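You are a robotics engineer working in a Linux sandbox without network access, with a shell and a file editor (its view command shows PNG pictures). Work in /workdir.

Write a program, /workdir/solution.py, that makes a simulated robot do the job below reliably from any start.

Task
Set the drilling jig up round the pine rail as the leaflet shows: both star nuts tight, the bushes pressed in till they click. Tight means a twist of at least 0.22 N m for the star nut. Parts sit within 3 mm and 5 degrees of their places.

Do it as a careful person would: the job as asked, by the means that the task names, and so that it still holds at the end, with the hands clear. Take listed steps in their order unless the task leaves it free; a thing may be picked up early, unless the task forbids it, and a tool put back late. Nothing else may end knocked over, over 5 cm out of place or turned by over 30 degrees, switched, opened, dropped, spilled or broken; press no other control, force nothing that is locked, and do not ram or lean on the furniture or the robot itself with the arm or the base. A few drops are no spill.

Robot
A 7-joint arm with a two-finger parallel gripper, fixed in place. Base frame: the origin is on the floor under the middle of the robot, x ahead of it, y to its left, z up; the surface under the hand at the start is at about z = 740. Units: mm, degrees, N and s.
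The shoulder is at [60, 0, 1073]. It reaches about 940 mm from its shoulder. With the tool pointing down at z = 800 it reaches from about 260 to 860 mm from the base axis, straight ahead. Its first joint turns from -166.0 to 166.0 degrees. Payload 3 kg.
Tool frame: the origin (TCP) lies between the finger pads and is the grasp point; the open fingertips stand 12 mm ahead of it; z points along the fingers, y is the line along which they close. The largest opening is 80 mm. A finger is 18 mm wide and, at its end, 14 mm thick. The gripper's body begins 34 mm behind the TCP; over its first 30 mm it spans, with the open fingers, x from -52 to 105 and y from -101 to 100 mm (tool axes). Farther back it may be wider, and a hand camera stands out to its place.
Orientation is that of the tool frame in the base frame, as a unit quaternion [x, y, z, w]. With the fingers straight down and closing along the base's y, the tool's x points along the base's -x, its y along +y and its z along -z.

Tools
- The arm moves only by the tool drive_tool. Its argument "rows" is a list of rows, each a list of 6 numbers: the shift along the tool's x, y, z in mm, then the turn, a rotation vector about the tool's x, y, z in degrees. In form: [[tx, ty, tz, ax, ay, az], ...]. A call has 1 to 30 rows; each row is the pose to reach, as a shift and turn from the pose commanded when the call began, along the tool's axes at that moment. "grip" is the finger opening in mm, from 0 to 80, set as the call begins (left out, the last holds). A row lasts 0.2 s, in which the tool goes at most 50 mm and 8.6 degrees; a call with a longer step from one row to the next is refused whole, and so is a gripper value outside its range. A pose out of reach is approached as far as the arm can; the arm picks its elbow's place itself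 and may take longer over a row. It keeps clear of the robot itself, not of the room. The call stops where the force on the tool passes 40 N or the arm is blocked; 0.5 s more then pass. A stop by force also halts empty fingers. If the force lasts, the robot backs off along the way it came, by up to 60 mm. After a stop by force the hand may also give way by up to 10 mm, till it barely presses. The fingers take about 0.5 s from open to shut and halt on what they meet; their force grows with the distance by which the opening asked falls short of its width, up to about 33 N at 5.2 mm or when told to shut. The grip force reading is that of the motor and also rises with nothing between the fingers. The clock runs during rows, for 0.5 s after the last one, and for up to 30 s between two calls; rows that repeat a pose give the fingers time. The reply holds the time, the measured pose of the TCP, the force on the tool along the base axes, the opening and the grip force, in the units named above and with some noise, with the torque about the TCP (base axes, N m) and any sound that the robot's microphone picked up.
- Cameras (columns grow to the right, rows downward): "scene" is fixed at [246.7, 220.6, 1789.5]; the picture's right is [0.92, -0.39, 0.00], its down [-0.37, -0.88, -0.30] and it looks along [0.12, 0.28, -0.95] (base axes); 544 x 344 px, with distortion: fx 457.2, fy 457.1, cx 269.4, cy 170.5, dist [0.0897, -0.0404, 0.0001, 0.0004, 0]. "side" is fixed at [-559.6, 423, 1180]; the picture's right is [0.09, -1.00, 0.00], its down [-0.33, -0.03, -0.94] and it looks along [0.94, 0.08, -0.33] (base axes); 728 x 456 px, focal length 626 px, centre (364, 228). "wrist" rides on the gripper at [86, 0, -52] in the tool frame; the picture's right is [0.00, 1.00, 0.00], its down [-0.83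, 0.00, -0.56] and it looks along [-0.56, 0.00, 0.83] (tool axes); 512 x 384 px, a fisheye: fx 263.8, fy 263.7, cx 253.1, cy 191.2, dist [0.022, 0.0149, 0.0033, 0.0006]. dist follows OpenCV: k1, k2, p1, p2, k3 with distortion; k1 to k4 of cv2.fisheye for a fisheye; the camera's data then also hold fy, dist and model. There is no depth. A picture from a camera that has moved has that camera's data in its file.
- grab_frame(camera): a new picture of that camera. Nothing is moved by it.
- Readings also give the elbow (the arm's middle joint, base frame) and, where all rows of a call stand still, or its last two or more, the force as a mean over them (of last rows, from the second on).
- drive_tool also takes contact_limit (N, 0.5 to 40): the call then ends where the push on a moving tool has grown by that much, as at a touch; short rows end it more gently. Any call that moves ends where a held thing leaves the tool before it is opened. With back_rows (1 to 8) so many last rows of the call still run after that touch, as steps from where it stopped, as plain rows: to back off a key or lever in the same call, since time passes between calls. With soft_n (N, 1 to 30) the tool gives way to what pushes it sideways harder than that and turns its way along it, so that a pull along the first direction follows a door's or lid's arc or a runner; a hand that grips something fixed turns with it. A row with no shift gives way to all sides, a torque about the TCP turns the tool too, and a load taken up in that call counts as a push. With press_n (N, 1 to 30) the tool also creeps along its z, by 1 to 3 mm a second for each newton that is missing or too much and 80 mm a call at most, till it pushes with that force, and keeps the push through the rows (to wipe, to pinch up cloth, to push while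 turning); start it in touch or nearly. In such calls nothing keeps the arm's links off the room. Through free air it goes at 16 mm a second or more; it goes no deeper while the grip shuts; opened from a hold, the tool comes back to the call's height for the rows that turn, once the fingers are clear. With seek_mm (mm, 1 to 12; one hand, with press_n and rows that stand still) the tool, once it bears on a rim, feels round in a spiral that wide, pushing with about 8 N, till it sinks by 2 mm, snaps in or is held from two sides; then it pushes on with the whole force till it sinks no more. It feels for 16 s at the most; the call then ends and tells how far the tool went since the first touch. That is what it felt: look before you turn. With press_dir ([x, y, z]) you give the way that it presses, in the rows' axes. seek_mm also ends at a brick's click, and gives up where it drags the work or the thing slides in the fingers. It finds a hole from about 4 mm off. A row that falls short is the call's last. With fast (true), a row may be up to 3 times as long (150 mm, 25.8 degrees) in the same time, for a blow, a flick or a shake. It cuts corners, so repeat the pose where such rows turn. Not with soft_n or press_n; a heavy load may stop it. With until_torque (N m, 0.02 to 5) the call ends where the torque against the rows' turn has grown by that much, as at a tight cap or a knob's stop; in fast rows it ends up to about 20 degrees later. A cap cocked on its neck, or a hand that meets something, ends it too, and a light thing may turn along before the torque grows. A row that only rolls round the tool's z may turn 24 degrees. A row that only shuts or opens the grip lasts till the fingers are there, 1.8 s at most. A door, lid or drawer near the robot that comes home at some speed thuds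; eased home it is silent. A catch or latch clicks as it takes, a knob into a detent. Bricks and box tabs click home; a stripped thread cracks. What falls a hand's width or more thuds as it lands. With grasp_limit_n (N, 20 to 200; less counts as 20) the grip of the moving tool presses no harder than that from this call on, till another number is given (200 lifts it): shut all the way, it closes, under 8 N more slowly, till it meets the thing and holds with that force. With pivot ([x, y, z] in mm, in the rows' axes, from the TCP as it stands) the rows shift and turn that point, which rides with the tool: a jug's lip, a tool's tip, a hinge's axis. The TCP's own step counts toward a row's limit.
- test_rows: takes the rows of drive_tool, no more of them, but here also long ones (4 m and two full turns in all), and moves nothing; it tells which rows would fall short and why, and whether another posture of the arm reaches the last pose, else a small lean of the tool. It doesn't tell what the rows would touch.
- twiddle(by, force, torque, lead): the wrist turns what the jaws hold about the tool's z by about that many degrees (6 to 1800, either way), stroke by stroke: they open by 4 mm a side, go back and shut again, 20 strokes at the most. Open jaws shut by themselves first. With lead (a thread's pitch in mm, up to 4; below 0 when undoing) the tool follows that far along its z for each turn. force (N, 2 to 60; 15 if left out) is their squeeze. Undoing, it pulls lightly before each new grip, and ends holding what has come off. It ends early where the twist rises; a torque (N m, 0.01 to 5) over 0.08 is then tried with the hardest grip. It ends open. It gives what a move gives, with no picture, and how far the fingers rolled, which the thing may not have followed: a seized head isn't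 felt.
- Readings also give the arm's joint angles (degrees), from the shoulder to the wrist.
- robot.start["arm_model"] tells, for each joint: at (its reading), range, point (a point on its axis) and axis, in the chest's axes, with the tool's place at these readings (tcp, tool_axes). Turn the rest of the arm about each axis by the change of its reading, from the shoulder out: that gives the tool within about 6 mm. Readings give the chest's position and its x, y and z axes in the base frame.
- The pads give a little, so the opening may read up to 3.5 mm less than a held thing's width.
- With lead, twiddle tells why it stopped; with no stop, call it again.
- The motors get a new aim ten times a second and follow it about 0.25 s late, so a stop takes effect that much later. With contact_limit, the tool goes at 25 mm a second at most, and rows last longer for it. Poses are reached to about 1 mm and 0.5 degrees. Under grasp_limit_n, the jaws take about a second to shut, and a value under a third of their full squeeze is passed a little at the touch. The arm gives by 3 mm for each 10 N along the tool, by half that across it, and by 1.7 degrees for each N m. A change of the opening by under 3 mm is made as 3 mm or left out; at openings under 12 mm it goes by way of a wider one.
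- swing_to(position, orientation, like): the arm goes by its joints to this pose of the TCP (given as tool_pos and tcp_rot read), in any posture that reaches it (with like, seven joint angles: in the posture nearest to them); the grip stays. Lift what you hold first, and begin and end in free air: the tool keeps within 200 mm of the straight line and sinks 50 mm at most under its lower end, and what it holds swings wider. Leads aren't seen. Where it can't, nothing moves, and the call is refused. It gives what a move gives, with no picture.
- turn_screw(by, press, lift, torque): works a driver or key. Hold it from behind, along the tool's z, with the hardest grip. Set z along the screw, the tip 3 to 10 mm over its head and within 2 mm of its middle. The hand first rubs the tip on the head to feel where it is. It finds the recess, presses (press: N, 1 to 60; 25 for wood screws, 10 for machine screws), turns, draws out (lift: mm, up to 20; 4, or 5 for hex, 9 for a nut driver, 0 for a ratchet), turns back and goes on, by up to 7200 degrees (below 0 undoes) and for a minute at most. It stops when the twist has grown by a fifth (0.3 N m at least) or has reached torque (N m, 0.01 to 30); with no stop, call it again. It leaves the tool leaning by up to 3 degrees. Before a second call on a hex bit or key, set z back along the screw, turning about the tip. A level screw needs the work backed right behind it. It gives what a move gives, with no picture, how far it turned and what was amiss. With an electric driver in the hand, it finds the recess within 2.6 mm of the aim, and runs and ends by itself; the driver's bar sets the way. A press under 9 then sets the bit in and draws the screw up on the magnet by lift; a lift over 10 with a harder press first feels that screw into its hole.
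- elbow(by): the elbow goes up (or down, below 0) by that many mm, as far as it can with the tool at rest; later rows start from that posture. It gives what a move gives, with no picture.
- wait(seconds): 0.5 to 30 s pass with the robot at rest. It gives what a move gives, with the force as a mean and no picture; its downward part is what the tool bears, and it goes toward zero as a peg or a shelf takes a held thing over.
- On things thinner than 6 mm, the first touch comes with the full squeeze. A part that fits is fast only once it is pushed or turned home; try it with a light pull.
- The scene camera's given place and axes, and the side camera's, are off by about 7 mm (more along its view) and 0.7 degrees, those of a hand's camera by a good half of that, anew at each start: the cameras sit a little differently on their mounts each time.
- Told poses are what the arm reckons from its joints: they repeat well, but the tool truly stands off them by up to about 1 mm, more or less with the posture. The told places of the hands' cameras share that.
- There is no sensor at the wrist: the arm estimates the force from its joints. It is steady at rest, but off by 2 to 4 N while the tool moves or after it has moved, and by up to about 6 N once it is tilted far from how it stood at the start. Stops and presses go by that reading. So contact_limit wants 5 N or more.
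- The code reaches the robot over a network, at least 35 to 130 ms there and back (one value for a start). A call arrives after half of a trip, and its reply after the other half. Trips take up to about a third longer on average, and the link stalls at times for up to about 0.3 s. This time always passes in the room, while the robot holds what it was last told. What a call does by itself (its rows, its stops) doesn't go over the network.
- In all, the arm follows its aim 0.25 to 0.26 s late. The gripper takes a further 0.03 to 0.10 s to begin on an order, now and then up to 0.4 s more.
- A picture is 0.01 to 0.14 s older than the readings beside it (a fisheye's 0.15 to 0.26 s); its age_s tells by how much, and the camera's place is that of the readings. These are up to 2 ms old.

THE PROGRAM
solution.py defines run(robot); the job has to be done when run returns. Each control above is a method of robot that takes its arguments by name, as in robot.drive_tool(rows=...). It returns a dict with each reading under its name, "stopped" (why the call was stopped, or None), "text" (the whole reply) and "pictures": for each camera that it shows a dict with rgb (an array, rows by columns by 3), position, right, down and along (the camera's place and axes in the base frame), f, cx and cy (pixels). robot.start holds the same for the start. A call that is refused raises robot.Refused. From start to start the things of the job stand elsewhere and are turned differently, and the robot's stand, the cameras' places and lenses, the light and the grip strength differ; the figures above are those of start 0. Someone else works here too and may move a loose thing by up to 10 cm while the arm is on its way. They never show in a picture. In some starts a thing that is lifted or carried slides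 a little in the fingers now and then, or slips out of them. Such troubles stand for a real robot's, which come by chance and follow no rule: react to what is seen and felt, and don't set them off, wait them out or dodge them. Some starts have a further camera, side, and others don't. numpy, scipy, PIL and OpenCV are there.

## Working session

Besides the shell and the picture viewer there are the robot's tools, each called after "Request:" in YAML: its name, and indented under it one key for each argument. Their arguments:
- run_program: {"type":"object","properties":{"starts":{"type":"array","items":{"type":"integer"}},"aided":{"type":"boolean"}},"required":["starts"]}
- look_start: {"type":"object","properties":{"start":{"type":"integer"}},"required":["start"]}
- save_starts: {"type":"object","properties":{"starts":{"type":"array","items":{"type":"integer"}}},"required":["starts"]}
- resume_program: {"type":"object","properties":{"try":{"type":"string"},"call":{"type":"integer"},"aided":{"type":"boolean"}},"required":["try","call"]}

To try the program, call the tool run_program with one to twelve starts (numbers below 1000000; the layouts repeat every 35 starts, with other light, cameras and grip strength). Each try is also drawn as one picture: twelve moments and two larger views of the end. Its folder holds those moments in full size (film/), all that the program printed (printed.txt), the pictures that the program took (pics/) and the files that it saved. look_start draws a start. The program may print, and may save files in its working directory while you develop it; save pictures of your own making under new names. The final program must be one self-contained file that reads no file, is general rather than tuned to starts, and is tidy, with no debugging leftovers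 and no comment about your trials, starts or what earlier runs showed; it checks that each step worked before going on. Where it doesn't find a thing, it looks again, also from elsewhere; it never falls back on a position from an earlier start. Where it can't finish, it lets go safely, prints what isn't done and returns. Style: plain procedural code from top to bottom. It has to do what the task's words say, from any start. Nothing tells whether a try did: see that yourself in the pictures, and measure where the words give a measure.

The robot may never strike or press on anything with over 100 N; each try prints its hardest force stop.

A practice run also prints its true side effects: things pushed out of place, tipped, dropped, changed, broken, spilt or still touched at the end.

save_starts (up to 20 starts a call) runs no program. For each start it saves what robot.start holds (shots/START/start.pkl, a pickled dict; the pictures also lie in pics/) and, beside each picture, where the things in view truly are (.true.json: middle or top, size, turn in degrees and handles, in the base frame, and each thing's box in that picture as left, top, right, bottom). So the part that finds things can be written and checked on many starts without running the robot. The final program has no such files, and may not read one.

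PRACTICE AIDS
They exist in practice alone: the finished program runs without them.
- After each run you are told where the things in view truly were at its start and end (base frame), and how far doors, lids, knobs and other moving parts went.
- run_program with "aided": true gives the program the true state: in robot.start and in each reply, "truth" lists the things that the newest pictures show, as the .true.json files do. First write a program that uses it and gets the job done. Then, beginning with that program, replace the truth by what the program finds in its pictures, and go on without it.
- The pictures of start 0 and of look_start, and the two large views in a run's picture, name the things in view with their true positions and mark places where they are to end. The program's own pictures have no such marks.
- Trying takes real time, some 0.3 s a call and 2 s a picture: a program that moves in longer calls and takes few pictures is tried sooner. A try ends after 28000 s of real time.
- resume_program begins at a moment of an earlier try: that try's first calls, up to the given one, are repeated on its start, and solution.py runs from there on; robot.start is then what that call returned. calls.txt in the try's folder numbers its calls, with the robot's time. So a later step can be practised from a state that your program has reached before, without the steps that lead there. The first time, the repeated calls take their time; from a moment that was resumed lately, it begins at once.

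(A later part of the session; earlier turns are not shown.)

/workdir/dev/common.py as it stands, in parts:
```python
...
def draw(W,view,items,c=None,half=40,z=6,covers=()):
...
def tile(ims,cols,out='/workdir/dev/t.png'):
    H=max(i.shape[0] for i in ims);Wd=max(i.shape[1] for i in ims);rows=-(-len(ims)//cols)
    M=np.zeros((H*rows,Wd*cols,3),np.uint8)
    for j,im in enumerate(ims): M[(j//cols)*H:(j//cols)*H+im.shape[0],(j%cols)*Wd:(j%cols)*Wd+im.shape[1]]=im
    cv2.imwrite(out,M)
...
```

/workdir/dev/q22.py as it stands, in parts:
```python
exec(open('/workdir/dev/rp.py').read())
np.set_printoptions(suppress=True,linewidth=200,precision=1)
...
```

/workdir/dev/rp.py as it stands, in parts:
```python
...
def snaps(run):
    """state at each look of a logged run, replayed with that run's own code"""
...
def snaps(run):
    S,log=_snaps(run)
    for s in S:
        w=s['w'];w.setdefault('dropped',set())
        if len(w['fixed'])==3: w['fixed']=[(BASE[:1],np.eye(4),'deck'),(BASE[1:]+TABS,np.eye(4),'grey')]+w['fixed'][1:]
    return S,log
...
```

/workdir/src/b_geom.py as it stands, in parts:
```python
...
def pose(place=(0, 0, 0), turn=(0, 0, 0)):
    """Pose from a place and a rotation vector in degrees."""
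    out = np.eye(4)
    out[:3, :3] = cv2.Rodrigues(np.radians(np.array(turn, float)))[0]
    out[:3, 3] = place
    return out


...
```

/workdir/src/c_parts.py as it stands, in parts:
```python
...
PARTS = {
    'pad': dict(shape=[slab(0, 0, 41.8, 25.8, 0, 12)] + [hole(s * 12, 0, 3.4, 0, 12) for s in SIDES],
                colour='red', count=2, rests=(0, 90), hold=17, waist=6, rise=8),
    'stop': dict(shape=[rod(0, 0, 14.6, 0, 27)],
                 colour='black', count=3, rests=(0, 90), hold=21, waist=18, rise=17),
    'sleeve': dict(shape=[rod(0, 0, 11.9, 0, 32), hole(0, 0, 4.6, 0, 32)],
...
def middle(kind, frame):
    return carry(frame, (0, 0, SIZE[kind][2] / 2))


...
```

```bash
cd /workdir && cat src/i_work.py
```

```text
# ---------------------------------------------------------------- handling the parts

# What is fitted, in the leaflet's order: the part, its seat and the heading of the hand there.
STEPS = ([('pad', (s * PAD_X, 0, DECK), 90) for s in SIDES]
         + [('stop', (x, y, DECK), 90) for x, y in STOP_PLACES]
         + [('sleeve', (s * STUD_X, 0, DECK), 90) for s in SIDES]
         + [('rail', (0, 0, 28), 180), ('plate', (0, 0, 48), 180)]
         + [('nut', (s * STUD_X, 0, 58), 90) for s in SIDES]
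         + [('bush', (s * BUSH_X, 0, 49), 90 - s * 90) for s in SIDES])
PROUD = {'nut': 7.5, 'bush': 1.5}  # how far these stand over their seats before they are screwed down or pressed in
LOWEST_BY_STUD = STUD_TOP - 34 + 1.2  # the least height of the tool with its body over a stud
RING = [(0, 0)] + [(reach * np.cos(angle), reach * np.sin(angle))
                   for reach in (1.1, 2.1) for angle in np.radians([45, 225, 135, 315, 90, 270, 0, 180])]
TRIES = {'pad': RING, 'rail': [(0, 0), (1.3, 0), (-1.3, 0), (2.6, 0), (-2.6, 0)]}  # offsets to feel for a seat at


def holding(world):
    """Whether the part is still between the fingers."""
    held = world['held']
    if held and not (abs(world['opening'] - held['width']) < 4.5 and 'left' not in (world['reading']['stopped'] or '')):
        print('The', held['kind'], 'has slipped out of the fingers.')
        world['lost'], world['held'] = here(world)[:2], None
        world['dropped'].add(held['kind'])
        note(world, world['robot'].wait(seconds=2))
        rise_clear(world)
    return world['held'] is not None


def rise_clear(world, rise=HOVER):
    glide(world, [raised(here(world), rise)], pace=15)


def let_go(world, spare=10):
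    """Opens the fingers and takes the hand up. The part is then counted as loose where it was left."""
    held, world['held'] = world['held'], None
    thing = {'kind': held['kind'], 'pose': world['tool'] @ held['pose'], 'score': 0.7, 'shown': 1, 'distance': 300}
    stand(world, 3, grip=min(80, world['opening'] + spare))
    rise_clear(world)
    world['loose'].append(thing)
    world['lost'] = here(world)[:2]
    return thing


def measure_hold(world, wide, askew=0.0):
    """Fits the held part's pose in the fingers to a new picture. Tells whether the part was made out."""
    held = world['held']
    kind, view = held['kind'], look(world)
    part, eye = PARTS[kind], camera_of(world, view)[:3, 3]
    box = box_round(world, view, kind, view['tool'] @ held['pose'], 40)
    pixels, points, sight = patch_of(world, view, box, solids(world), blends(part['colour']))
    blob = (colour_masks(world, view)[part['colour']][pixels] > 0) & (sight > 0)
    centre = middle(kind, held['pose']) * (0, 1, 1)
    covers, starts = hand_cover(view) if wide else covers_of(view, solids(world)), [(0, 0, 0)]
    if wide:
        alongs = range(-12, 13, 4) if kind in LONG else (-5, 0, 5)
        starts = list(itertools.product(alongs, [0], (-8, 0, 8))) + [(0, 4, 0), (0, -4, 0)]
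    fits = []
    for spread, (along, deeper, pitch) in [(0.12, (0, 0, 0))] + [(1, start) for start in starts]:
        def placing(numbers):
            shift, turn = numbers[:3] + (along, 0, deeper), numbers[3:] + (0, pitch, 0)
            return view['tool'] @ pose(centre + shift, turn) @ pose(-centre) @ held['pose']
        numbers, share = fit_edges(world, [(view, part['shape'], placing, covers)],
                                   [3, 0.3, 3 * spread, 0.3 + askew, 6 * spread, 0.3 + askew], [8, 8, 5, 3, 2, 2], 1.0)
        filled = overlap(kind, placing(numbers), eye, points, sight * 1e4, blob)[0] * (kind != 'sleeve')
        fits.append((share + 0.8 * filled + 0.06 * (spread < 1), (share, placing(numbers))))
    share, frame = best_of(fits)
    if share > 0.42:
        held['pose'] = inverse(view['tool']) @ frame
    return share > 0.42


def squared(kind, held):
    """A held part's pose once the flat pads have turned it square to them."""
    closing = held[1, :3] * (np.abs(held[1, :3]) == np.abs(held[1, :3]).max())
    if kind in ROUND and closing[2] == 0:
        closing = held[1, :3] * (1, 1, 0)
    return nudged(kind, held, 0, np.degrees(np.cross(held[:3, :3] @ unit(closing), (0, 1, 0))))


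def pick_up(world, thing):
    """Looks at a part from just over it, grips it and lifts it. Returns the grasp, or None."""
    kind, colour, looked = thing['kind'], PARTS[thing['kind']]['colour'], False
    for _ in range(5):
        grasp = plan_grasp(world, thing)
        if grasp is None:
            return None
        stance, hover = grasp['stance'], raised(grasp['stance'], HOVER)
        if looked and gap(world, hand_pose(hover)) < 16:
            break
        travel(world, hover, grasp['opening'])
        view = look(world)
        near = [other for other in take_in(world, view)
                if other['kind'] == kind and np.linalg.norm(place_of(other) - place_of(thing)) < 130]
        if any(other is thing for other in world['loose']) \
                and part_in_sight(world, view, kind, thing['pose'], solids(world, thing), blends(colour)) < 0.7:
            near.append(thing)
        if not near:
            forget(world, thing)
            world['lost'] = place_of(thing)[:2]
            return None
        thing, looked = min(near, key=lambda other: np.linalg.norm(place_of(other) - place_of(thing))), True
    else:
        return None
    glide(world, [raised(stance, 40)], pace=15, grip=grasp['opening'])
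    forget(world, thing)
    world.update(lost=place_of(thing)[:2], recent=[])
    if not glide(world, [stance], pace=5, contact_limit=8) and here(world)[2] > stance[2] + 2:
        rise_clear(world)
        return None
    stand(world, 4, grip=0)
    held = inverse(world['tool']) @ grasp['pose']
    if abs(held[2, 2]) > 0.7 and kind in ROUND:
        held = held @ pose(turn=(0, 0, bearing(inverse(held)[:3, :3] @ (-1, 0, 0))))
    elif grasp['direct'] and held[0, 0] > 0:
        held = held @ pose(turn=(0, 0, 180))
    held[1, 3] -= middle(kind, held)[1]
    world['held'] = {'kind': kind, 'pose': held, 'width': world['opening']}
    if abs(world['opening'] - grasp['width']) > 5:
        forget(world, let_go(world, grasp['opening'] - world['opening'] + 8))
        return None
    measure_hold(world, False, np.linalg.norm(turn_of(inverse(held) @ squared(kind, held))))
    world['held']['pose'] = squared(kind, world['held']['pose'])
    rise_clear(world, 30)
    return grasp if holding(world) else None


def put_down(world, lean):
    """Puts the held part on bare table, turning it toward upright."""
    kind = world['held']['kind']
    stance = plan_rest(world, rest_lean(kind, world['held']['pose'], lean)[0])
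    if stance is None:
        stance = plan_rest(world, lean)
    if stance is None:
        stance = raised(here(world), -lowest(kind, world['tool'] @ world['held']['pose']))
    travel(world, raised(stance, 35))
    if holding(world):
        glide(world, [raised(stance, -0.5)], pace=4, contact_limit=6)
    if holding(world):
        let_go(world, 16)


def seat_stance(world, seat, aside=(0, 0)):
    """The stance that brings the held part on to its seat."""
    kind, place, heading = seat
    frame = pose(np.add(place, (*aside, PROUD.get(kind, 0))), (0, 0, heading))
    return stance_of(frame @ inverse(world['held']['pose']))


def hook_in(world, stance):
    """Dips the rail's far edge in front of the two stops, lays it against them, and swings the near edge in."""
    edge = pose((0, SIZE['rail'][1] / 2, 28))
    way = [pose((0, aside, rise)) @ edge @ pose(turn=(-roll, 0, 0)) @ inverse(edge) @ hand_pose(stance)
           for aside, rise, roll in ((-3, 21, 10), (-3, 11, 10), (1.3, 11, 10), (2, 10.5, 0), (0, 9, 0))]
    glide(world, [stance_of(tool) for tool in way], pace=4, contact_limit=20)


def insert(world, seat):
    """Takes the held part over its seat and lowers it on to it, feeling for the way in. Tells whether it went in."""
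    kind = seat[0]
    above = PARTS[kind]['rise'] + 5
    arrived = travel(world, raised(seat_stance(world, seat), above + 5))
    if not (holding(world) and arrived and measure_hold(world, True)):
        return False
    for aside in TRIES.get(kind, RING[:3]):
        stance = seat_stance(world, seat, np.mean(world['felt'][-3:] or [(0, 0)], axis=0) + aside)
        slid = stance[:3] - seat[1] - (RAIL_GRIP * (kind == 'rail'), 0, PROUD.get(kind, 0) + PARTS[kind]['hold'])
        if abs(stance[4]) > (4 if kind == 'nut' else 12) or abs(slid[2]) > 5 \
                or np.linalg.norm(slid[:2]) > (6 if kind == 'rail' else 12):
            return False
        if not glide(world, [raised(stance, above)], pace=6, contact_limit=15):
            holding(world)
            return False
        if kind == 'rail':
            hook_in(world, stance)
        end = raised(stance, max(-1.0, LOWEST_BY_STUD - stance[2]) if kind == 'pad' else -1.0)
        glide(world, [end], pace=3, contact_limit=6)
        if holding(world) and kind not in ('pad', 'rail') and here(world)[2] > stance[2] + 1.5:
            stand(world, press_n=10, seek_mm=2.5, press_dir=[float(value) for value in -world['tool'][2, :3]])
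        if not holding(world):
            return False
        if here(world)[2] < max(end[2] + 1.2, stance[2] + (2.2 if kind in PROUD else 1.6)):
            if kind != 'rail':
                world['felt'].append(np.clip((here(world) - seat_stance(world, seat))[:2], -2, 2))
            return True
        glide(world, [np.r_[here(world)[:2], stance[2] + above, stance[3:]]], pace=6)
        if not holding(world) or not measure_hold(world, True):
            return False
    return False


def unwind(world):
    """Opens the fingers round a nut and rolls the hand back, by whole lobes, to the middle of its range."""
    roll = -60 * round((world['reading']['joint angles'][6] + 30) / 60)
    stand(world, 2, grip=56)
    drive(world, [world['tool'] @ pose(turn=(0, 0, roll * k / 15)) for k in range(1, 16)])
    tidy_elbow(world)


def tighten(world, seat):
    """Spins a nut down its stud, then turns it on till the twist is well over what the leaflet asks."""
    robot, level = world['robot'], seat[1][2] + PARTS['nut']['hold']
    stand(world, 3, grip=46)
    glide(world, [np.r_[seat[1][:2], level + PROUD['nut'] - 3, here(world)[3], 0, 0]], pace=4)
    for _ in range(7):
        if not note(world, robot.twiddle(by=1800, torque=0.3, lead=1.25))['stopped']:
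            tidy_elbow(world)
            continue
        unwind(world)
        heading = min(here(world)[3] + np.arange(0, 360, 60), key=lambda heading: abs(wrap(heading - seat[2] - 30)))
        glide(world, [np.r_[seat[1][:2], level, heading, 0, 0]])
        width = stand(world, 4, grip=0)['gripper_width']
        twists, forced = [], False
        while width > 30 and len(twists) < 50 and not forced and not (len(twists) > 11 and np.mean(twists[-8:]) > 0.4):
            reply = note(world, robot.drive_tool(rows=[[0, 0, 0, 0, 0, 1.0]] * 2))
            twists.append(reply['torque'][2])
            forced = len(twists) > 8 and reply['gripper_width'] > width + 0.7
        stand(world, 3, grip=56)
        if width < 30 or (len(twists) < 50 and np.mean(twists[-8:]) > 0.25):
            return width > 30
    unwind(world)
    return False


def unscrew(world, nut):
    """Turns a nut that did not come down tight back off its thread. Returns its pose on top of the stud."""
    stance = np.r_[carry(nut, (0, 0, PARTS['nut']['hold'])), 90, 0, 0]
    travel(world, raised(stance, HOVER), 56)
    glide(world, [stance], pace=5, contact_limit=8)
    for _ in range(3):
        if note(world, world['robot'].twiddle(by=-1800, torque=1.0, lead=-1.25))['stopped']:
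            break
        tidy_elbow(world)
    unwind(world)
    rise_clear(world)
    return pose((0, 0, STUD_TOP - 4 - nut[2, 3])) @ nut


def press_home(world, seat):
    """Presses a bush in with the shut fingertips till it clicks."""
    top = np.r_[np.add(seat[1], (0, 0, SIZE['bush'][2] + 12)), seat[2], 0, 0]
    for _ in range(3):
        if 'snap' in world['heard'] or 'click' in world['heard']:
            return True
        glide(world, [raised(top, 20)], pace=15, grip=0)
        glide(world, [raised(top, -3)], pace=3, contact_limit=6)
        pressed = 0.0
        while pressed < 24 and not ('snap' in world['heard'] or 'click' in world['heard']):
            step = 2.0 if world['reading']['ft_force'][2] < 16 else 1.0
            pressed += step
            if note(world, world['robot'].drive_tool(rows=[[0, 0, step, 0, 0, 0]] * 2))['stopped']:
                break
        glide(world, [raised(top, 40)], pace=10)
    return 'snap' in world['heard'] or 'click' in world['heard']


def look_at_seat(world, kind, frame, heading):
    """The pose of the part that stands at a seat or close to it, or None."""
    travel(world, np.r_[frame[:3, 3] + (0, 0, PARTS[kind]['hold'] + HOVER), heading, 0, 0], 70)
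    view, known = look(world), solids(dict(world, loose=[]))
    fits = []
    for rise, yaw in itertools.product((0, 4, 8), (0, 20, 40) if kind == 'nut' else (0,)):
        def placing(numbers):
            return nudged(kind, frame, numbers[:3] + (0, 0, rise), numbers[3:] + (0, 0, yaw))
        numbers, share = fit_edges(world, [(view, PARTS[kind]['shape'], placing, covers_of(view, known))],
                                   [0.6, 0.6, 3, 1, 1, 10 if kind == 'nut' else 2], [5, 3, 2, 2])
        fits.append((share + 0.05 * (rise == 0), placing(numbers)))
    share, found = max(fits, key=lambda fit: fit[0])
    colour = colour_share(world, view, kind, found, known)
    return found if share > 0.5 and (colour is None or colour > 0.35) else None


def seated(world, seat, proud=0.0):
    """Looks at a seat, from other sides too if need be. Returns the pose of the part there, and whether it is home."""
    kind, place, heading = seat
    frame = pose(np.add(place, (0, 0, proud)), (0, 0, heading))
    sightings = [None]
    for turn in (0, 30, -30):
        found = look_at_seat(world, kind, frame, heading + turn)
        if found is not None:
            sightings.append(found)
            miss = middle(kind, found) - middle(kind, frame)
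            if np.linalg.norm(miss[:2]) < 2.4 and abs(miss[2]) < (4 if kind == 'sleeve' else 2.2) \
                    and found[2, 2] > np.cos(np.radians(4)):
                return found, True
    return sightings[-1], False


def search(world, kind):
    """Looks for the parts of a kind: round the place where one was last, over the table, then round the jig."""
    spots = [((x, y, 330), 90, (-22, -12, 0, 10)) for x, y in SURVEY]
    spots += [(place, heading, (lean, 0)) for place, heading, lean in CLOSE_UPS]
    if 'lost' in world:
        place = world.pop('lost')
        spots[:0] = [(np.r_[place - 80 * pose(turn=(0, 0, heading))[:2, 0], 230], heading, (-15, 0, 15))
                     for heading in (90, 170, 10)]
    for place, heading, leans in spots:
        stances = [camera_stance(world, place, heading, lean) for lean in leans]
        stance = next((stance for stance in stances if reachable(world, stance, relief(solids(world)))), None)
        if stance is not None:
            travel(world, stance, 80)
            take_in(world, look(world))
        sure = [thing for thing in candidates(world, kind) if thing['score'] > 0.8
                and (len(world['recent']) > 2 or not by_jig(thing, 70))]
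        if len(sure) >= missing(world, kind):
            return
    world['dropped'].add(kind)


def choose(world, things):
    """Of these loose parts, the one that is easiest to take, or None where none can be taken."""
    plans = [(plan_grasp(world, thing), thing) for thing in things]
    costs = [(plan['cost'] + 0.05 * np.linalg.norm(place_of(thing) - here(world)[:3]), thing)
             for plan, thing in plans if plan]
    return min(costs, key=lambda item: item[0])[1] if costs else None


def make_room(world, things):
    """Moves aside a loose part that keeps the fingers from one of these. Tells whether there was one."""
    for thing in things:
        near = [other for other in world['loose'] if other is not thing
                and np.linalg.norm(place_of(other) - place_of(thing)) < 130 + SIZE[other['kind']][0] / 2]
        rests = [[part for part in world['loose'] if part is not other] for other in near]
        other = choose(world, [other for other, rest in zip(near, rests) if plan_grasp(dict(world, loose=rest), thing)])
        if other is not None:
            grasp = pick_up(world, other)
            if grasp is not None:
                put_down(world, grasp['stance'][4])
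            return True
    return False


def slide_free(world, things):
    """Slides one of these parts, with the fingertips, to where it can be gripped. Tells whether that was tried."""
    for thing in things:
        plan = plan_slide(world, thing)
        if plan is None:
            continue
        travel(world, raised(plan[0], HOVER), 70)
        take_in(world, look(world))
        thing = next((other for other in world['loose'] if same_part(other, thing)), None)
        plan = thing and plan_slide(world, thing)
        if plan:
            stance, shift = plan
            world['recent'] = []
            travel(world, raised(stance, 15), 0)
            if not glide(world, [raised(stance, -7)], pace=3, contact_limit=6):
                glide(world, [np.r_[stance[:2] + shift[:2], here(world)[2] - 2, stance[3:]]], pace=5)
                thing.update(pose=pose(shift) @ thing['pose'], score=0.7, distance=300)
            rise_clear(world)
        return True
    return False


def fetch(world, kind):
    """Takes up a loose part of a kind, clearing the way to it if need be. Returns the grasp, or None."""
    if len(candidates(world, kind)) < missing(world, kind):
        search(world, kind)
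    things = candidates(world, kind)[:missing(world, kind)]
    things = [thing for thing in things if by_jig(thing, -5)] or things
    thing = choose(world, things)
    if thing is not None:
        return pick_up(world, thing)
    if not make_room(world, things) and not slide_free(world, things):
        world['loose'] = [other for other in world['loose'] if other['kind'] != kind]
        world['patience'] -= 4
    return None


def fit_part(world, seat):
    """Does one step of the leaflet for one seat, trying again after mishaps. Tells whether it is done."""
    kind, world['patience'] = seat[0], 20
    while world['patience'] > 0:
        world['patience'] -= 1
        grasp = fetch(world, kind)
        if grasp is None:
            continue
        world['heard'] = ''
        placed = grasp['direct'] and insert(world, seat)
        if not placed and world['held']:
            put_down(world, grasp['stance'][4])
            continue
        if not placed and np.linalg.norm(world['lost'] - seat[1][:2]) > 45:
            continue
        done = kind != 'nut' or (placed and tighten(world, seat))
        if placed:
            forget(world, let_go(world))
        if kind == 'bush':
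            done = seated(world, seat, PROUD[kind])[1] and press_home(world, seat)
        found, home = seated(world, seat)
        if done and home:
            world['fitted'].append({'kind': kind, 'pose': found})
            world['loose'] = [thing for thing in world['loose'] if not same_part(thing, world['fitted'][-1])]
            world['dropped'].discard(kind)
            world.pop('lost', None)
            return True
        world['dropped'].add(kind)
        if found is not None:
            found = unscrew(world, found) if kind == 'nut' and placed else found
            world['loose'].append({'kind': kind, 'pose': found, 'score': 0.9, 'shown': 1, 'distance': 150})
    return False


def run(robot):
    world = begin(robot)
    left = list(STEPS)
    try:
        if take_stock(world) or take_stock(world):
            while left and fit_part(world, left[0]):
                left.pop(0)
        else:
            print('The jig was not found.')
    except (robot.Refused, ArithmeticError, LookupError, ValueError, cv2.error) as trouble:
        print('The work was broken off:', trouble)
    if world['held']:
        put_down(world, here(world)[4])
    glide(world, [raised(here(world), max(0, 220 - here(world)[2]))], grip=80)
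    print('Not done: ' + ', '.join(seat[0] for seat in left) + '.' if left else 'The jig is set up.')
```

```bash
cd /workdir && cat dev/rp.py dev/common.py dev/q19.py dev/tr.sh dev/ed.py dev/sum.py dev/chk.py; ls runs | tail -60 | tr '\n' ' '; nproc; df -h . | tail -1
```

```text
exec(open('/workdir/dev/common.py').read())
import copy,os,inspect
class Done(BaseException): pass
class Replay:
    class Refused(Exception): pass
    def __init__(s,start,log): s.start=start;s.log=log;s.i=0
    def __getattr__(s,name):
        def call(**k):
            if s.i>=len(s.log): raise Done()
            n,kk,r=s.log[s.i];s.i+=1
            assert n==name,(s.i,n,name)
            return r
        return call
def snaps(run):
    """state at each look of a logged run, replayed with that run's own code"""
    run=glob.glob(f'/workdir/runs/{run}*')[0] if not os.path.isdir(run) else run
    start,log=pickle.load(open(run+'/replay.pkl','rb'))
    if not os.path.exists(run+'/snaps.pkl'):
        G={'print':lambda *a:None};exec(open(run+'/solution.py').read(),G);R=Replay(start,log);S=[];look0=G['look']
        def look(world):
            v=look0(world)
            st=inspect.stack(0);fn=[f.function for f in st[1:9] if f.function!='g']
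            seat=next((f.frame.f_locals['seat'] for f in st if 'seat' in f.frame.f_locals),None)
            w={k:(x if k in('bare','top','ours','arm','lens','fixed') else copy.deepcopy(x)) for k,x in world.items() if k not in('robot','rays','reading','recent','rng')}
            S.append(dict(i=R.i,fn=fn,seat=seat,w=w));return v
        G['look']=look
        try: G['run'](R)
        except Done: pass
        pickle.dump(S,open(run+'/snaps.pkl','wb'))
    S=pickle.load(open(run+'/snaps.pkl','rb'));rays=None
    for s in S:
        w=s['w'];r=log[s['i']-1][2];p=r['pictures']['wrist']
        if rays is None: rays=pixel_rays(w['lens'],p['rgb'].shape)
        w['rays']=rays;w['reading']=next(l[2] for l in log[s['i']-1::-1]+[(0,0,start)] if 'tool_pos' in l[2]);w['robot']=Fake(start)
        s['view']=make_view(w,p,w['opening'])
    return S,log
_snaps=snaps
def snaps(run):
    S,log=_snaps(run)
    for s in S:
        w=s['w'];w.setdefault('dropped',set())
        if len(w['fixed'])==3: w['fixed']=[(BASE[:1],np.eye(4),'deck'),(BASE[1:]+TABS,np.eye(4),'grey')]+w['fixed'][1:]
    return S,log
_snaps2=snaps
def snaps(run):
    S,log=_snaps2(run)
    for s in S: s['w'].setdefault('recent',[])
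    return S,log
import glob,pickle,sys,time,json
exec(''.join(open(f).read() for f in sorted(glob.glob('/workdir/src/*.py'))))
KN={'rest pad':'pad','round locating stop':'stop','pine rail blank':'rail','spacer sleeve':'sleeve','drill plate':'plate','drill bush':'bush','star nut':'nut'}
class Fake:
    def __init__(s,st): s.start=st
def load(run):
    st,J,log=pickle.load(open(run+'/log.pkl','rb'));W=begin(Fake(st))
    V=[dict(make_view(W,p,r['gripper_width']),tag=t,reading=r) for t,p,r in log]
    return W,W['origin']@J,V
def truth(s):
    th={}
    for c in ('scene','wrist','side'):
        try:
            for t in json.load(open(f'/workdir/shots/{s%35}/pics/000_{c}.true.json'))['things']: th[(t['name'],tuple(t['centre']))]=t
        except FileNotFoundError: pass
    return list(th.values())
def draw(W,view,items,c=None,half=40,z=6,covers=()):
    u=project(W['lens'],carry(inverse(camera_of(W,view)),c)).astype(int) if c is not None else np.array([256,192])
    hw,hh=(half,half) if c is not None else (256,192)
    im=cv2.getRectSubPix(view['image'],(2*hw+1,2*hh+1),(float(u[0]),float(u[1])))
    g=np.percentile(view['image'],98)
    im=cv2.resize((255*(np.clip(im[:,:,::-1]/g/1.1,0,1))**.75).astype(np.uint8),None,fx=z,fy=z,interpolation=cv2.INTER_CUBIC)
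    for sh,F in items:
        X,px,n,o=seen_edges(W,view,sh,F,hand_cover(view) if covers==() else covers,1.5)
        for q,oo in zip(px,o): cv2.circle(im,tuple(((q-u+[hw+.5,hh+.5])*z).astype(int)),1 if z>3 else 0,(0,0,255) if oo else (0,255,0),-1)
    return im
def tile(ims,cols,out='/workdir/dev/t.png'):
    H=max(i.shape[0] for i in ims);Wd=max(i.shape[1] for i in ims);rows=-(-len(ims)//cols)
    M=np.zeros((H*rows,Wd*cols,3),np.uint8)
    for j,im in enumerate(ims): M[(j//cols)*H:(j//cols)*H+im.shape[0],(j%cols)*Wd:(j%cols)*Wd+im.shape[1]]=im
    cv2.imwrite(out,M)
def show(t): return f"{t['kind']}{middle(t['kind'],t['pose']).round(1).tolist()} up{t['pose'][2,2]:.2f} yaw{bearing(t['pose'][:3,0]):.0f} s{t.get('score',0):.2f} v{t.get('shown',0):.2f} d{t.get('distance',0):.0f}"
COL={'red':(0,0,255),'yellow':(0,220,255),'blue':(200,80,0),'black':(90,0,90),'wood':(40,110,190),'grey':(255,255,0),'table':(90,90,90)}
def maskpic(W,v):
    M=colour_masks(W,v);im=np.zeros(v['image'].shape,np.uint8)
    for k in COL: im[M[k]>0]=COL[k]
    return im
def load8(s):
    run=f'runs/008_start{s}';W,J,V=load(run)
    W['mount'],J0=pickle.load(open(run+'/cal.pkl','rb'));J=W['origin']@J0;rebase(W,J,V)
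    W['table'],fx=pickle.load(open(run+'/tab.pkl','rb'));F=fx[2][1]@pose(turn=(-26.5,0,0))
    W['fixed']=fx[:2]+[(LEAFLET,F,'print')]
    return W,J0,V
import glob,re,sys,numpy as np,collections
D=collections.defaultdict(list);T=[]
for d in sorted(sum([glob.glob(f'runs/{p}*') for p in sys.argv[1:]],[])):
    try: L=open(d+'/trace.txt').read().split('\n')
    except: continue
    for i,l in enumerate(L):
        m=re.search(r'seated: (\w+) (\w+) (\[.*\]) tilt (\S+)',l)
        if m and m[2]=='True': v=eval(m[3]);D[m[1]].append((np.hypot(*v[:2]),v[2],float(m[4])))
        elif 'seated:' in l: print(d[5:],l[:80],'<-',L[i-1][:60])
        m=re.search(r'tighten: (\w+) (\[.*\])',l)
        if m: T.append(m[1])
for k,v in D.items(): v=np.array(v);print(k,len(v),'xy',np.sort(v[:,0])[-3:].round(1),'z',np.sort(v[:,1])[[0,1,-2,-1]],'tilt',np.sort(v[:,2])[-3:])
print(collections.Counter(T))
#!/bin/sh
# usage: tr.sh RUN FROM TO [width]
awk -v a=$2 -v b=$3 '{n=$1; gsub(/[^0-9]/,"",n); if (n+0>=a && n+0<=b) print}' /workdir/runs/$1/trace.txt | grep -v "measure_hold: True" | sed -e 's/; the commanded pose.*one//' -e 's/(the readings are from.*//' -e 's/\.[0-9]\([],]\)/\1/g' -e 's/, /,/g' -e 's/ [0-9]*s\]/]/' -e 's/drive_tool stopped in//' | cut -c1-${4:-130}
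def sub(p,a,b,n=1):
    p='/workdir/'+p
    s=open(p).read();assert s.count(a)>=1,(p,a);open(p,'w').write(s.replace(a,b) if n==0 else s.replace(a,b,n))
def cut(p,a,b,new):
    p='/workdir/'+p
    s=open(p).read();i=s.index(a);j=s.index(b,i) if b else len(s);open(p,'w').write(s[:i]+new+s[j:])
import sys,glob,re
for d in sorted(glob.glob(f'/workdir/runs/{sys.argv[1]}*')):
    try: L=open(d+'/trace.txt').read().split('\n')
    except FileNotFoundError: print(d,'no trace');continue
    print('==',d.split('/')[-1],L[0][:70],L[1].split(':')[-1],L[-2])
    for i,l in enumerate(L[2:],2):
        m=re.search(r'd\[(.*?)\] turn\[(.*?)\]',l)
        bad=any(w in l for w in ('FAILED','False','SHORT','search','left the','LOST','Error','line ','crack','thud','blocked','make_room','slide_free','inject','passed')) and 'direct=False' not in l
        if m: bad=bad or max(abs(x) for x in eval(m[1]))>2.8 or max(abs(x) for x in eval(m[2]))>5
        if bad: print('  ',l[:int(sys.argv[2]) if len(sys.argv)>2 else 150])
import pickle,sys,glob,numpy as np
for d in sorted(glob.glob(f'/workdir/runs/{sys.argv[1]}*')):
    start,log=pickle.load(open(d+'/replay.pkl','rb'));T=[];cur=[];snap=0;F=0;H=[]
    for n,k,r in log:
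        if n=='drive_tool' and k['rows']==[[0,0,0,0,0,1.0]]*2: cur.append(r['torque'][2])
        elif cur: T.append(f"{np.mean(cur[-8:]):.2f}/{len(cur)}");cur=[]
        if r.get('heard'): H.append(str(r['heard']))
        if 'ft_force' in r and n!='grab_frame': F=max(F,np.linalg.norm(r['ft_force']))
    print(d.split('/')[-1],T,H,round(F))
021_start1 021_start14 021_start15 021_start2 021_start21 021_start3 021_start5 021_start8 022_start10 022_start11 022_start21 022_start3 022_start5 022_start6 022_start7 022_start9 023_start3 024_start12 024_start13 024_start16 024_start17 024_start18 024_start19 024_start20 024_start3 025_start22 025_start23 025_start25 025_start28 026_start22 026_start23 026_start25 026_start34 027_start28 027_start34 028_start63 028_start69 029_start35 029_start36 029_start37 029_start57 029_start58 029_start60 029_start62 029_start64 029_start65 029_start66 029_start67 029_start68 030_start65 031_start65 032_start65 033_start39 033_start43 033_start49 033_start50 033_start59 033_start61 033_start72 033_start99 2
/dev/vda        252G  6.7G   75G   9% /
```

```bash
cd /workdir && dev/tr.sh 033_start43 170 230 150; echo; dev/tr.sh 033_start72 200 250 150; echo; dev/tr.sh 033_start61 290 480 150
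```

```text
[177] search: sleeve[-275,-177,16] up1.00 yaw0 s0.98; sleeve[-86,13,32] up1.00 yaw0 s1.01
[184] pick_up: sleeve[-86,13,32] up1.00 yaw0 s1.01 -> [-86,13,43,60,0,0] direct=True m7 cost 3
[189]    row 2: it sank and bears again,or is held from two sides; the commanded pose i 
[189] insert: True off [-0,0,0,-0,-0,0]
[193] seated: sleeve True [-0,0,0] tilt 0.6
[200] pick_up: sleeve[-275,-177,16] up1.00 yaw0 s0.98 -> [-275,-177,27,150,0,0] direct=True m7 cost 0
[202] inject sleeve at [123,41,101,-269,-0,0]
[208] seated: sleeve True [0,0,0] tilt 0.2
[215] pick_up: rail[-249,1,10] up1.00 yaw152 s1.04 -> [-221,-14,17,-207,0,0] direct=True m7 cost 10
[219] hook_in: [-0,0,9,0,-0,-0] F[2,-0,0] None
[220] insert: True off [0,0,0,-0,0,-0]
[224] seated: rail True [-0,1,-0] tilt 0.4

[204] search: sleeve[-411,-1,16] up1.00 yaw0 s0.96; sleeve[-104,-37,32] up1.00 yaw0 s1.00
[211] pick_up: sleeve[-104,-37,32] up1.00 yaw0 s1.00 -> [-104,-37,43,90,0,0] direct=True m7 cost 2
[216]    row 2: it sank and bears again,or is held from two sides; the commanded pose i 
[216] insert: True off [0,-0,1,360,0,0]
[220] seated: sleeve True [0,0,-0] tilt 0.4
[228] pick_up: sleeve[-411,-1,16] up1.00 yaw0 s0.96 -> [-409,-1,27,165,0,0] direct=True m7 cost 0
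[230] inject sleeve at [74,14,118,73,-0,-0]
[234] seated: sleeve True [-0,-0,-1] tilt 0.0
[241] pick_up: rail[-332,-151,10] up1.00 yaw101 s1.02 -> [-325,-180,17,-258,0,0] direct=True m7 cost 12
[245] hook_in: [-0,0,9,-0,-0,0] F[0,-0,-1] None
[246] insert: True off [0,0,0,-0,-0,-0]
[250] seated: rail True [-0,0,0] tilt 0.2

[294] search: rail[-100,-55,28] up0.96 yaw-148 s0.99
[302] pick_up: rail[-100,-55,28] up0.96 yaw-148 s0.99 -> [-125,-71,24,-145,-10,-11] direct=False m7 cost 135
[306] put_down: [-359,-80,73,-239,-1,-0]
[313] pick_up: rail[-344,-106,13] up1.00 yaw121 s0.70 -> [-330,-130,17,-239,0,0] direct=True m7 cost 11
[317] hook_in: [-0,-0,8,-0,0,0] F[1,-1,-1] None
[318] insert: True off [-0,1,0,0,0,0]
[322] seated: rail True [-0,0,-0] tilt 0.2
[329] pick_up: plate[0,123,19] up1.00 yaw180 s1.03 -> [0,122,27,-180,0,-2] direct=True m7 cost 21
[331] inject plate at [44,5,118,-174,0,0]
[339] seated: plate True [0,-0,-0] tilt 0.5
[346] pick_up: nut[211,-145,14] up1.00 yaw32 s0.97 -> [212,-145,26,152,0,0] direct=True m7 cost 4
[348] inject nut at [-3,32,132,-253,-0,0]
[356] search: nut[343,97,14] up1.00 yaw7 s0.98; nut[4,47,33] up0.00 yaw165 s0.84
[362] pick_up: nut[4,47,33] up0.00 yaw165 s0.84 FAILED
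[369] search: nut[343,97,14] up1.00 yaw7 s0.98; nut[4,48,32] up0.05 yaw165 s0.85
[375] pick_up: nut[4,48,32] up0.05 yaw165 s0.85 FAILED
[382] search: nut[343,97,14] up1.00 yaw7 s0.98; nut[5,47,33] up0.00 yaw166 s0.85
[388] pick_up: nut[5,47,33] up0.00 yaw166 s0.85 FAILED
[395] search: nut[343,97,14] up1.00 yaw7 s0.98; nut[4,47,33] up0.00 yaw166 s0.81
[402] pick_up: nut[4,47,33] up0.00 yaw166 s0.81 FAILED
[409] search: nut[343,97,14] up1.00 yaw7 s0.98; nut[5,48,32] up0.04 yaw166 s0.86
[415] pick_up: nut[5,48,32] up0.04 yaw166 s0.86 FAILED
[422] search: nut[343,97,14] up1.00 yaw7 s0.98; nut[5,48,32] up0.06 yaw165 s0.84
[434] pick_up: nut[5,48,32] up0.06 yaw165 s0.84 FAILED
[441] search: nut[343,97,14] up1.00 yaw7 s0.98; nut[5,48,31] up0.05 yaw165 s0.81
[448] pick_up: nut[5,48,31] up0.05 yaw165 s0.81 FAILED
[455] search: nut[343,97,14] up1.00 yaw7 s0.98; nut[4,47,33] up0.00 yaw166 s0.87
[461] pick_up: nut[4,47,33] up0.00 yaw166 s0.87 FAILED
[468] search: nut[343,97,14] up1.00 yaw7 s0.98; nut[5,48,32] up0.05 yaw165 s0.85
[474] pick_up: nut[5,48,32] up0.05 yaw165 s0.85 FAILED
```

```bash
cd /workdir && (for r in 033_start43 033_start72 033_start61 033_start39 033_start50 033_start59 033_start99; do ls runs/$r/snaps.pkl 2>/dev/null; done; ls runs/029*/snaps.pkl runs/024*/snaps.pkl runs/02[5-8]*/snaps.pkl 2>/dev/null; tail -1 runs/033*/trace.txt | grep cpu | tr '\n' ' ')
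```

```text
runs/024_start20/snaps.pkl
runs/025_start22/snaps.pkl
runs/025_start23/snaps.pkl
runs/025_start25/snaps.pkl
runs/025_start28/snaps.pkl
runs/026_start25/snaps.pkl
runs/026_start34/snaps.pkl
runs/029_start37/snaps.pkl
runs/029_start62/snaps.pkl
runs/029_start64/snaps.pkltail: option used in invalid context -- 1
```

```bash
cd /workdir && grep -h cpu runs/033*/trace.txt runs/029*/trace.txt | tr '\n' ' '; cat > dev/mks.py <<'E'
exec(open('/workdir/dev/rp.py').read())
for r in sys.argv[1:]:
    t=time.time()
    try: S,log=snaps('/workdir/runs/'+r); print(r,len(S),round(time.time()-t),flush=True)
    except Exception as e: print(r,'ERR',repr(e)[:200],flush=True)
E
export OMP_NUM_THREADS=1 OPENBLAS_NUM_THREADS=1
(timeout 560 python3 dev/mks.py 033_start43 033_start72 033_start59 033_start99 > dev/m1.log 2>&1 &) ; timeout 560 python3 dev/mks.py 033_start61 033_start39 033_start50 > dev/m2.log 2>&1; cat dev/m1.log dev/m2.log
```

```text
cpu 102 cpu 85 cpu 70 cpu 121 cpu 68 cpu 213 cpu 91 cpu 85 cpu 47 cpu 68 cpu 58 cpu 41 cpu 48 cpu 48 cpu 50 cpu 70 cpu 54 cpu 50 cpu 63 cpu 46 033_start43 101 70
033_start72 111 78
033_start59 72 54
033_start99 67 68
033_start61 400 184
033_start39 125 84
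033_start50 120 92
```

```bash
cd /workdir && export OMP_NUM_THREADS=1 OPENBLAS_NUM_THREADS=1
(timeout 570 python3 dev/mks.py 029_start35 029_start36 029_start57 029_start58 029_start60 > dev/m1.log 2>&1 &) ; timeout 560 python3 dev/mks.py 029_start65 029_start66 029_start67 029_start68 > dev/m2.log 2>&1; sleep 30; cat dev/m1.log dev/m2.log
cat > dev/q30.py <<'E'
exec(open('/workdir/dev/rp.py').read())
ims=[]
for r,lo,hi in (('033_start43',190,208),('033_start72',218,234),('033_start61',331,339)):
    S,log=snaps('/workdir/runs/'+r)
    for s in S:
        if lo<=s['i']<=hi and 'look_at_seat' in s['fn']:
            k,p,h=s['seat'];F=pose(p,(0,0,h));print(r,s['i'],k)
            im=draw(s['w'],s['view'],[(PARTS[k]['shape'],F)],*( (middle(k,F),64,3) if k!='plate' else (None,0,1)))
            ims.append(im)
tile(ims,3)
E
python3 dev/q30.py
```

```text
029_start35 74 32
029_start36 98 48
029_start57 65 26
029_start58 75 31
029_start60 72 32
029_start65 86 37
029_start66 71 35
029_start67 82 42
029_start68 69 30
033_start43 193 sleeve
033_start43 206 sleeve
033_start43 208 sleeve
033_start72 220 sleeve
033_start72 234 sleeve
033_start61 335 plate
033_start61 337 plate
033_start61 339 plate
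```

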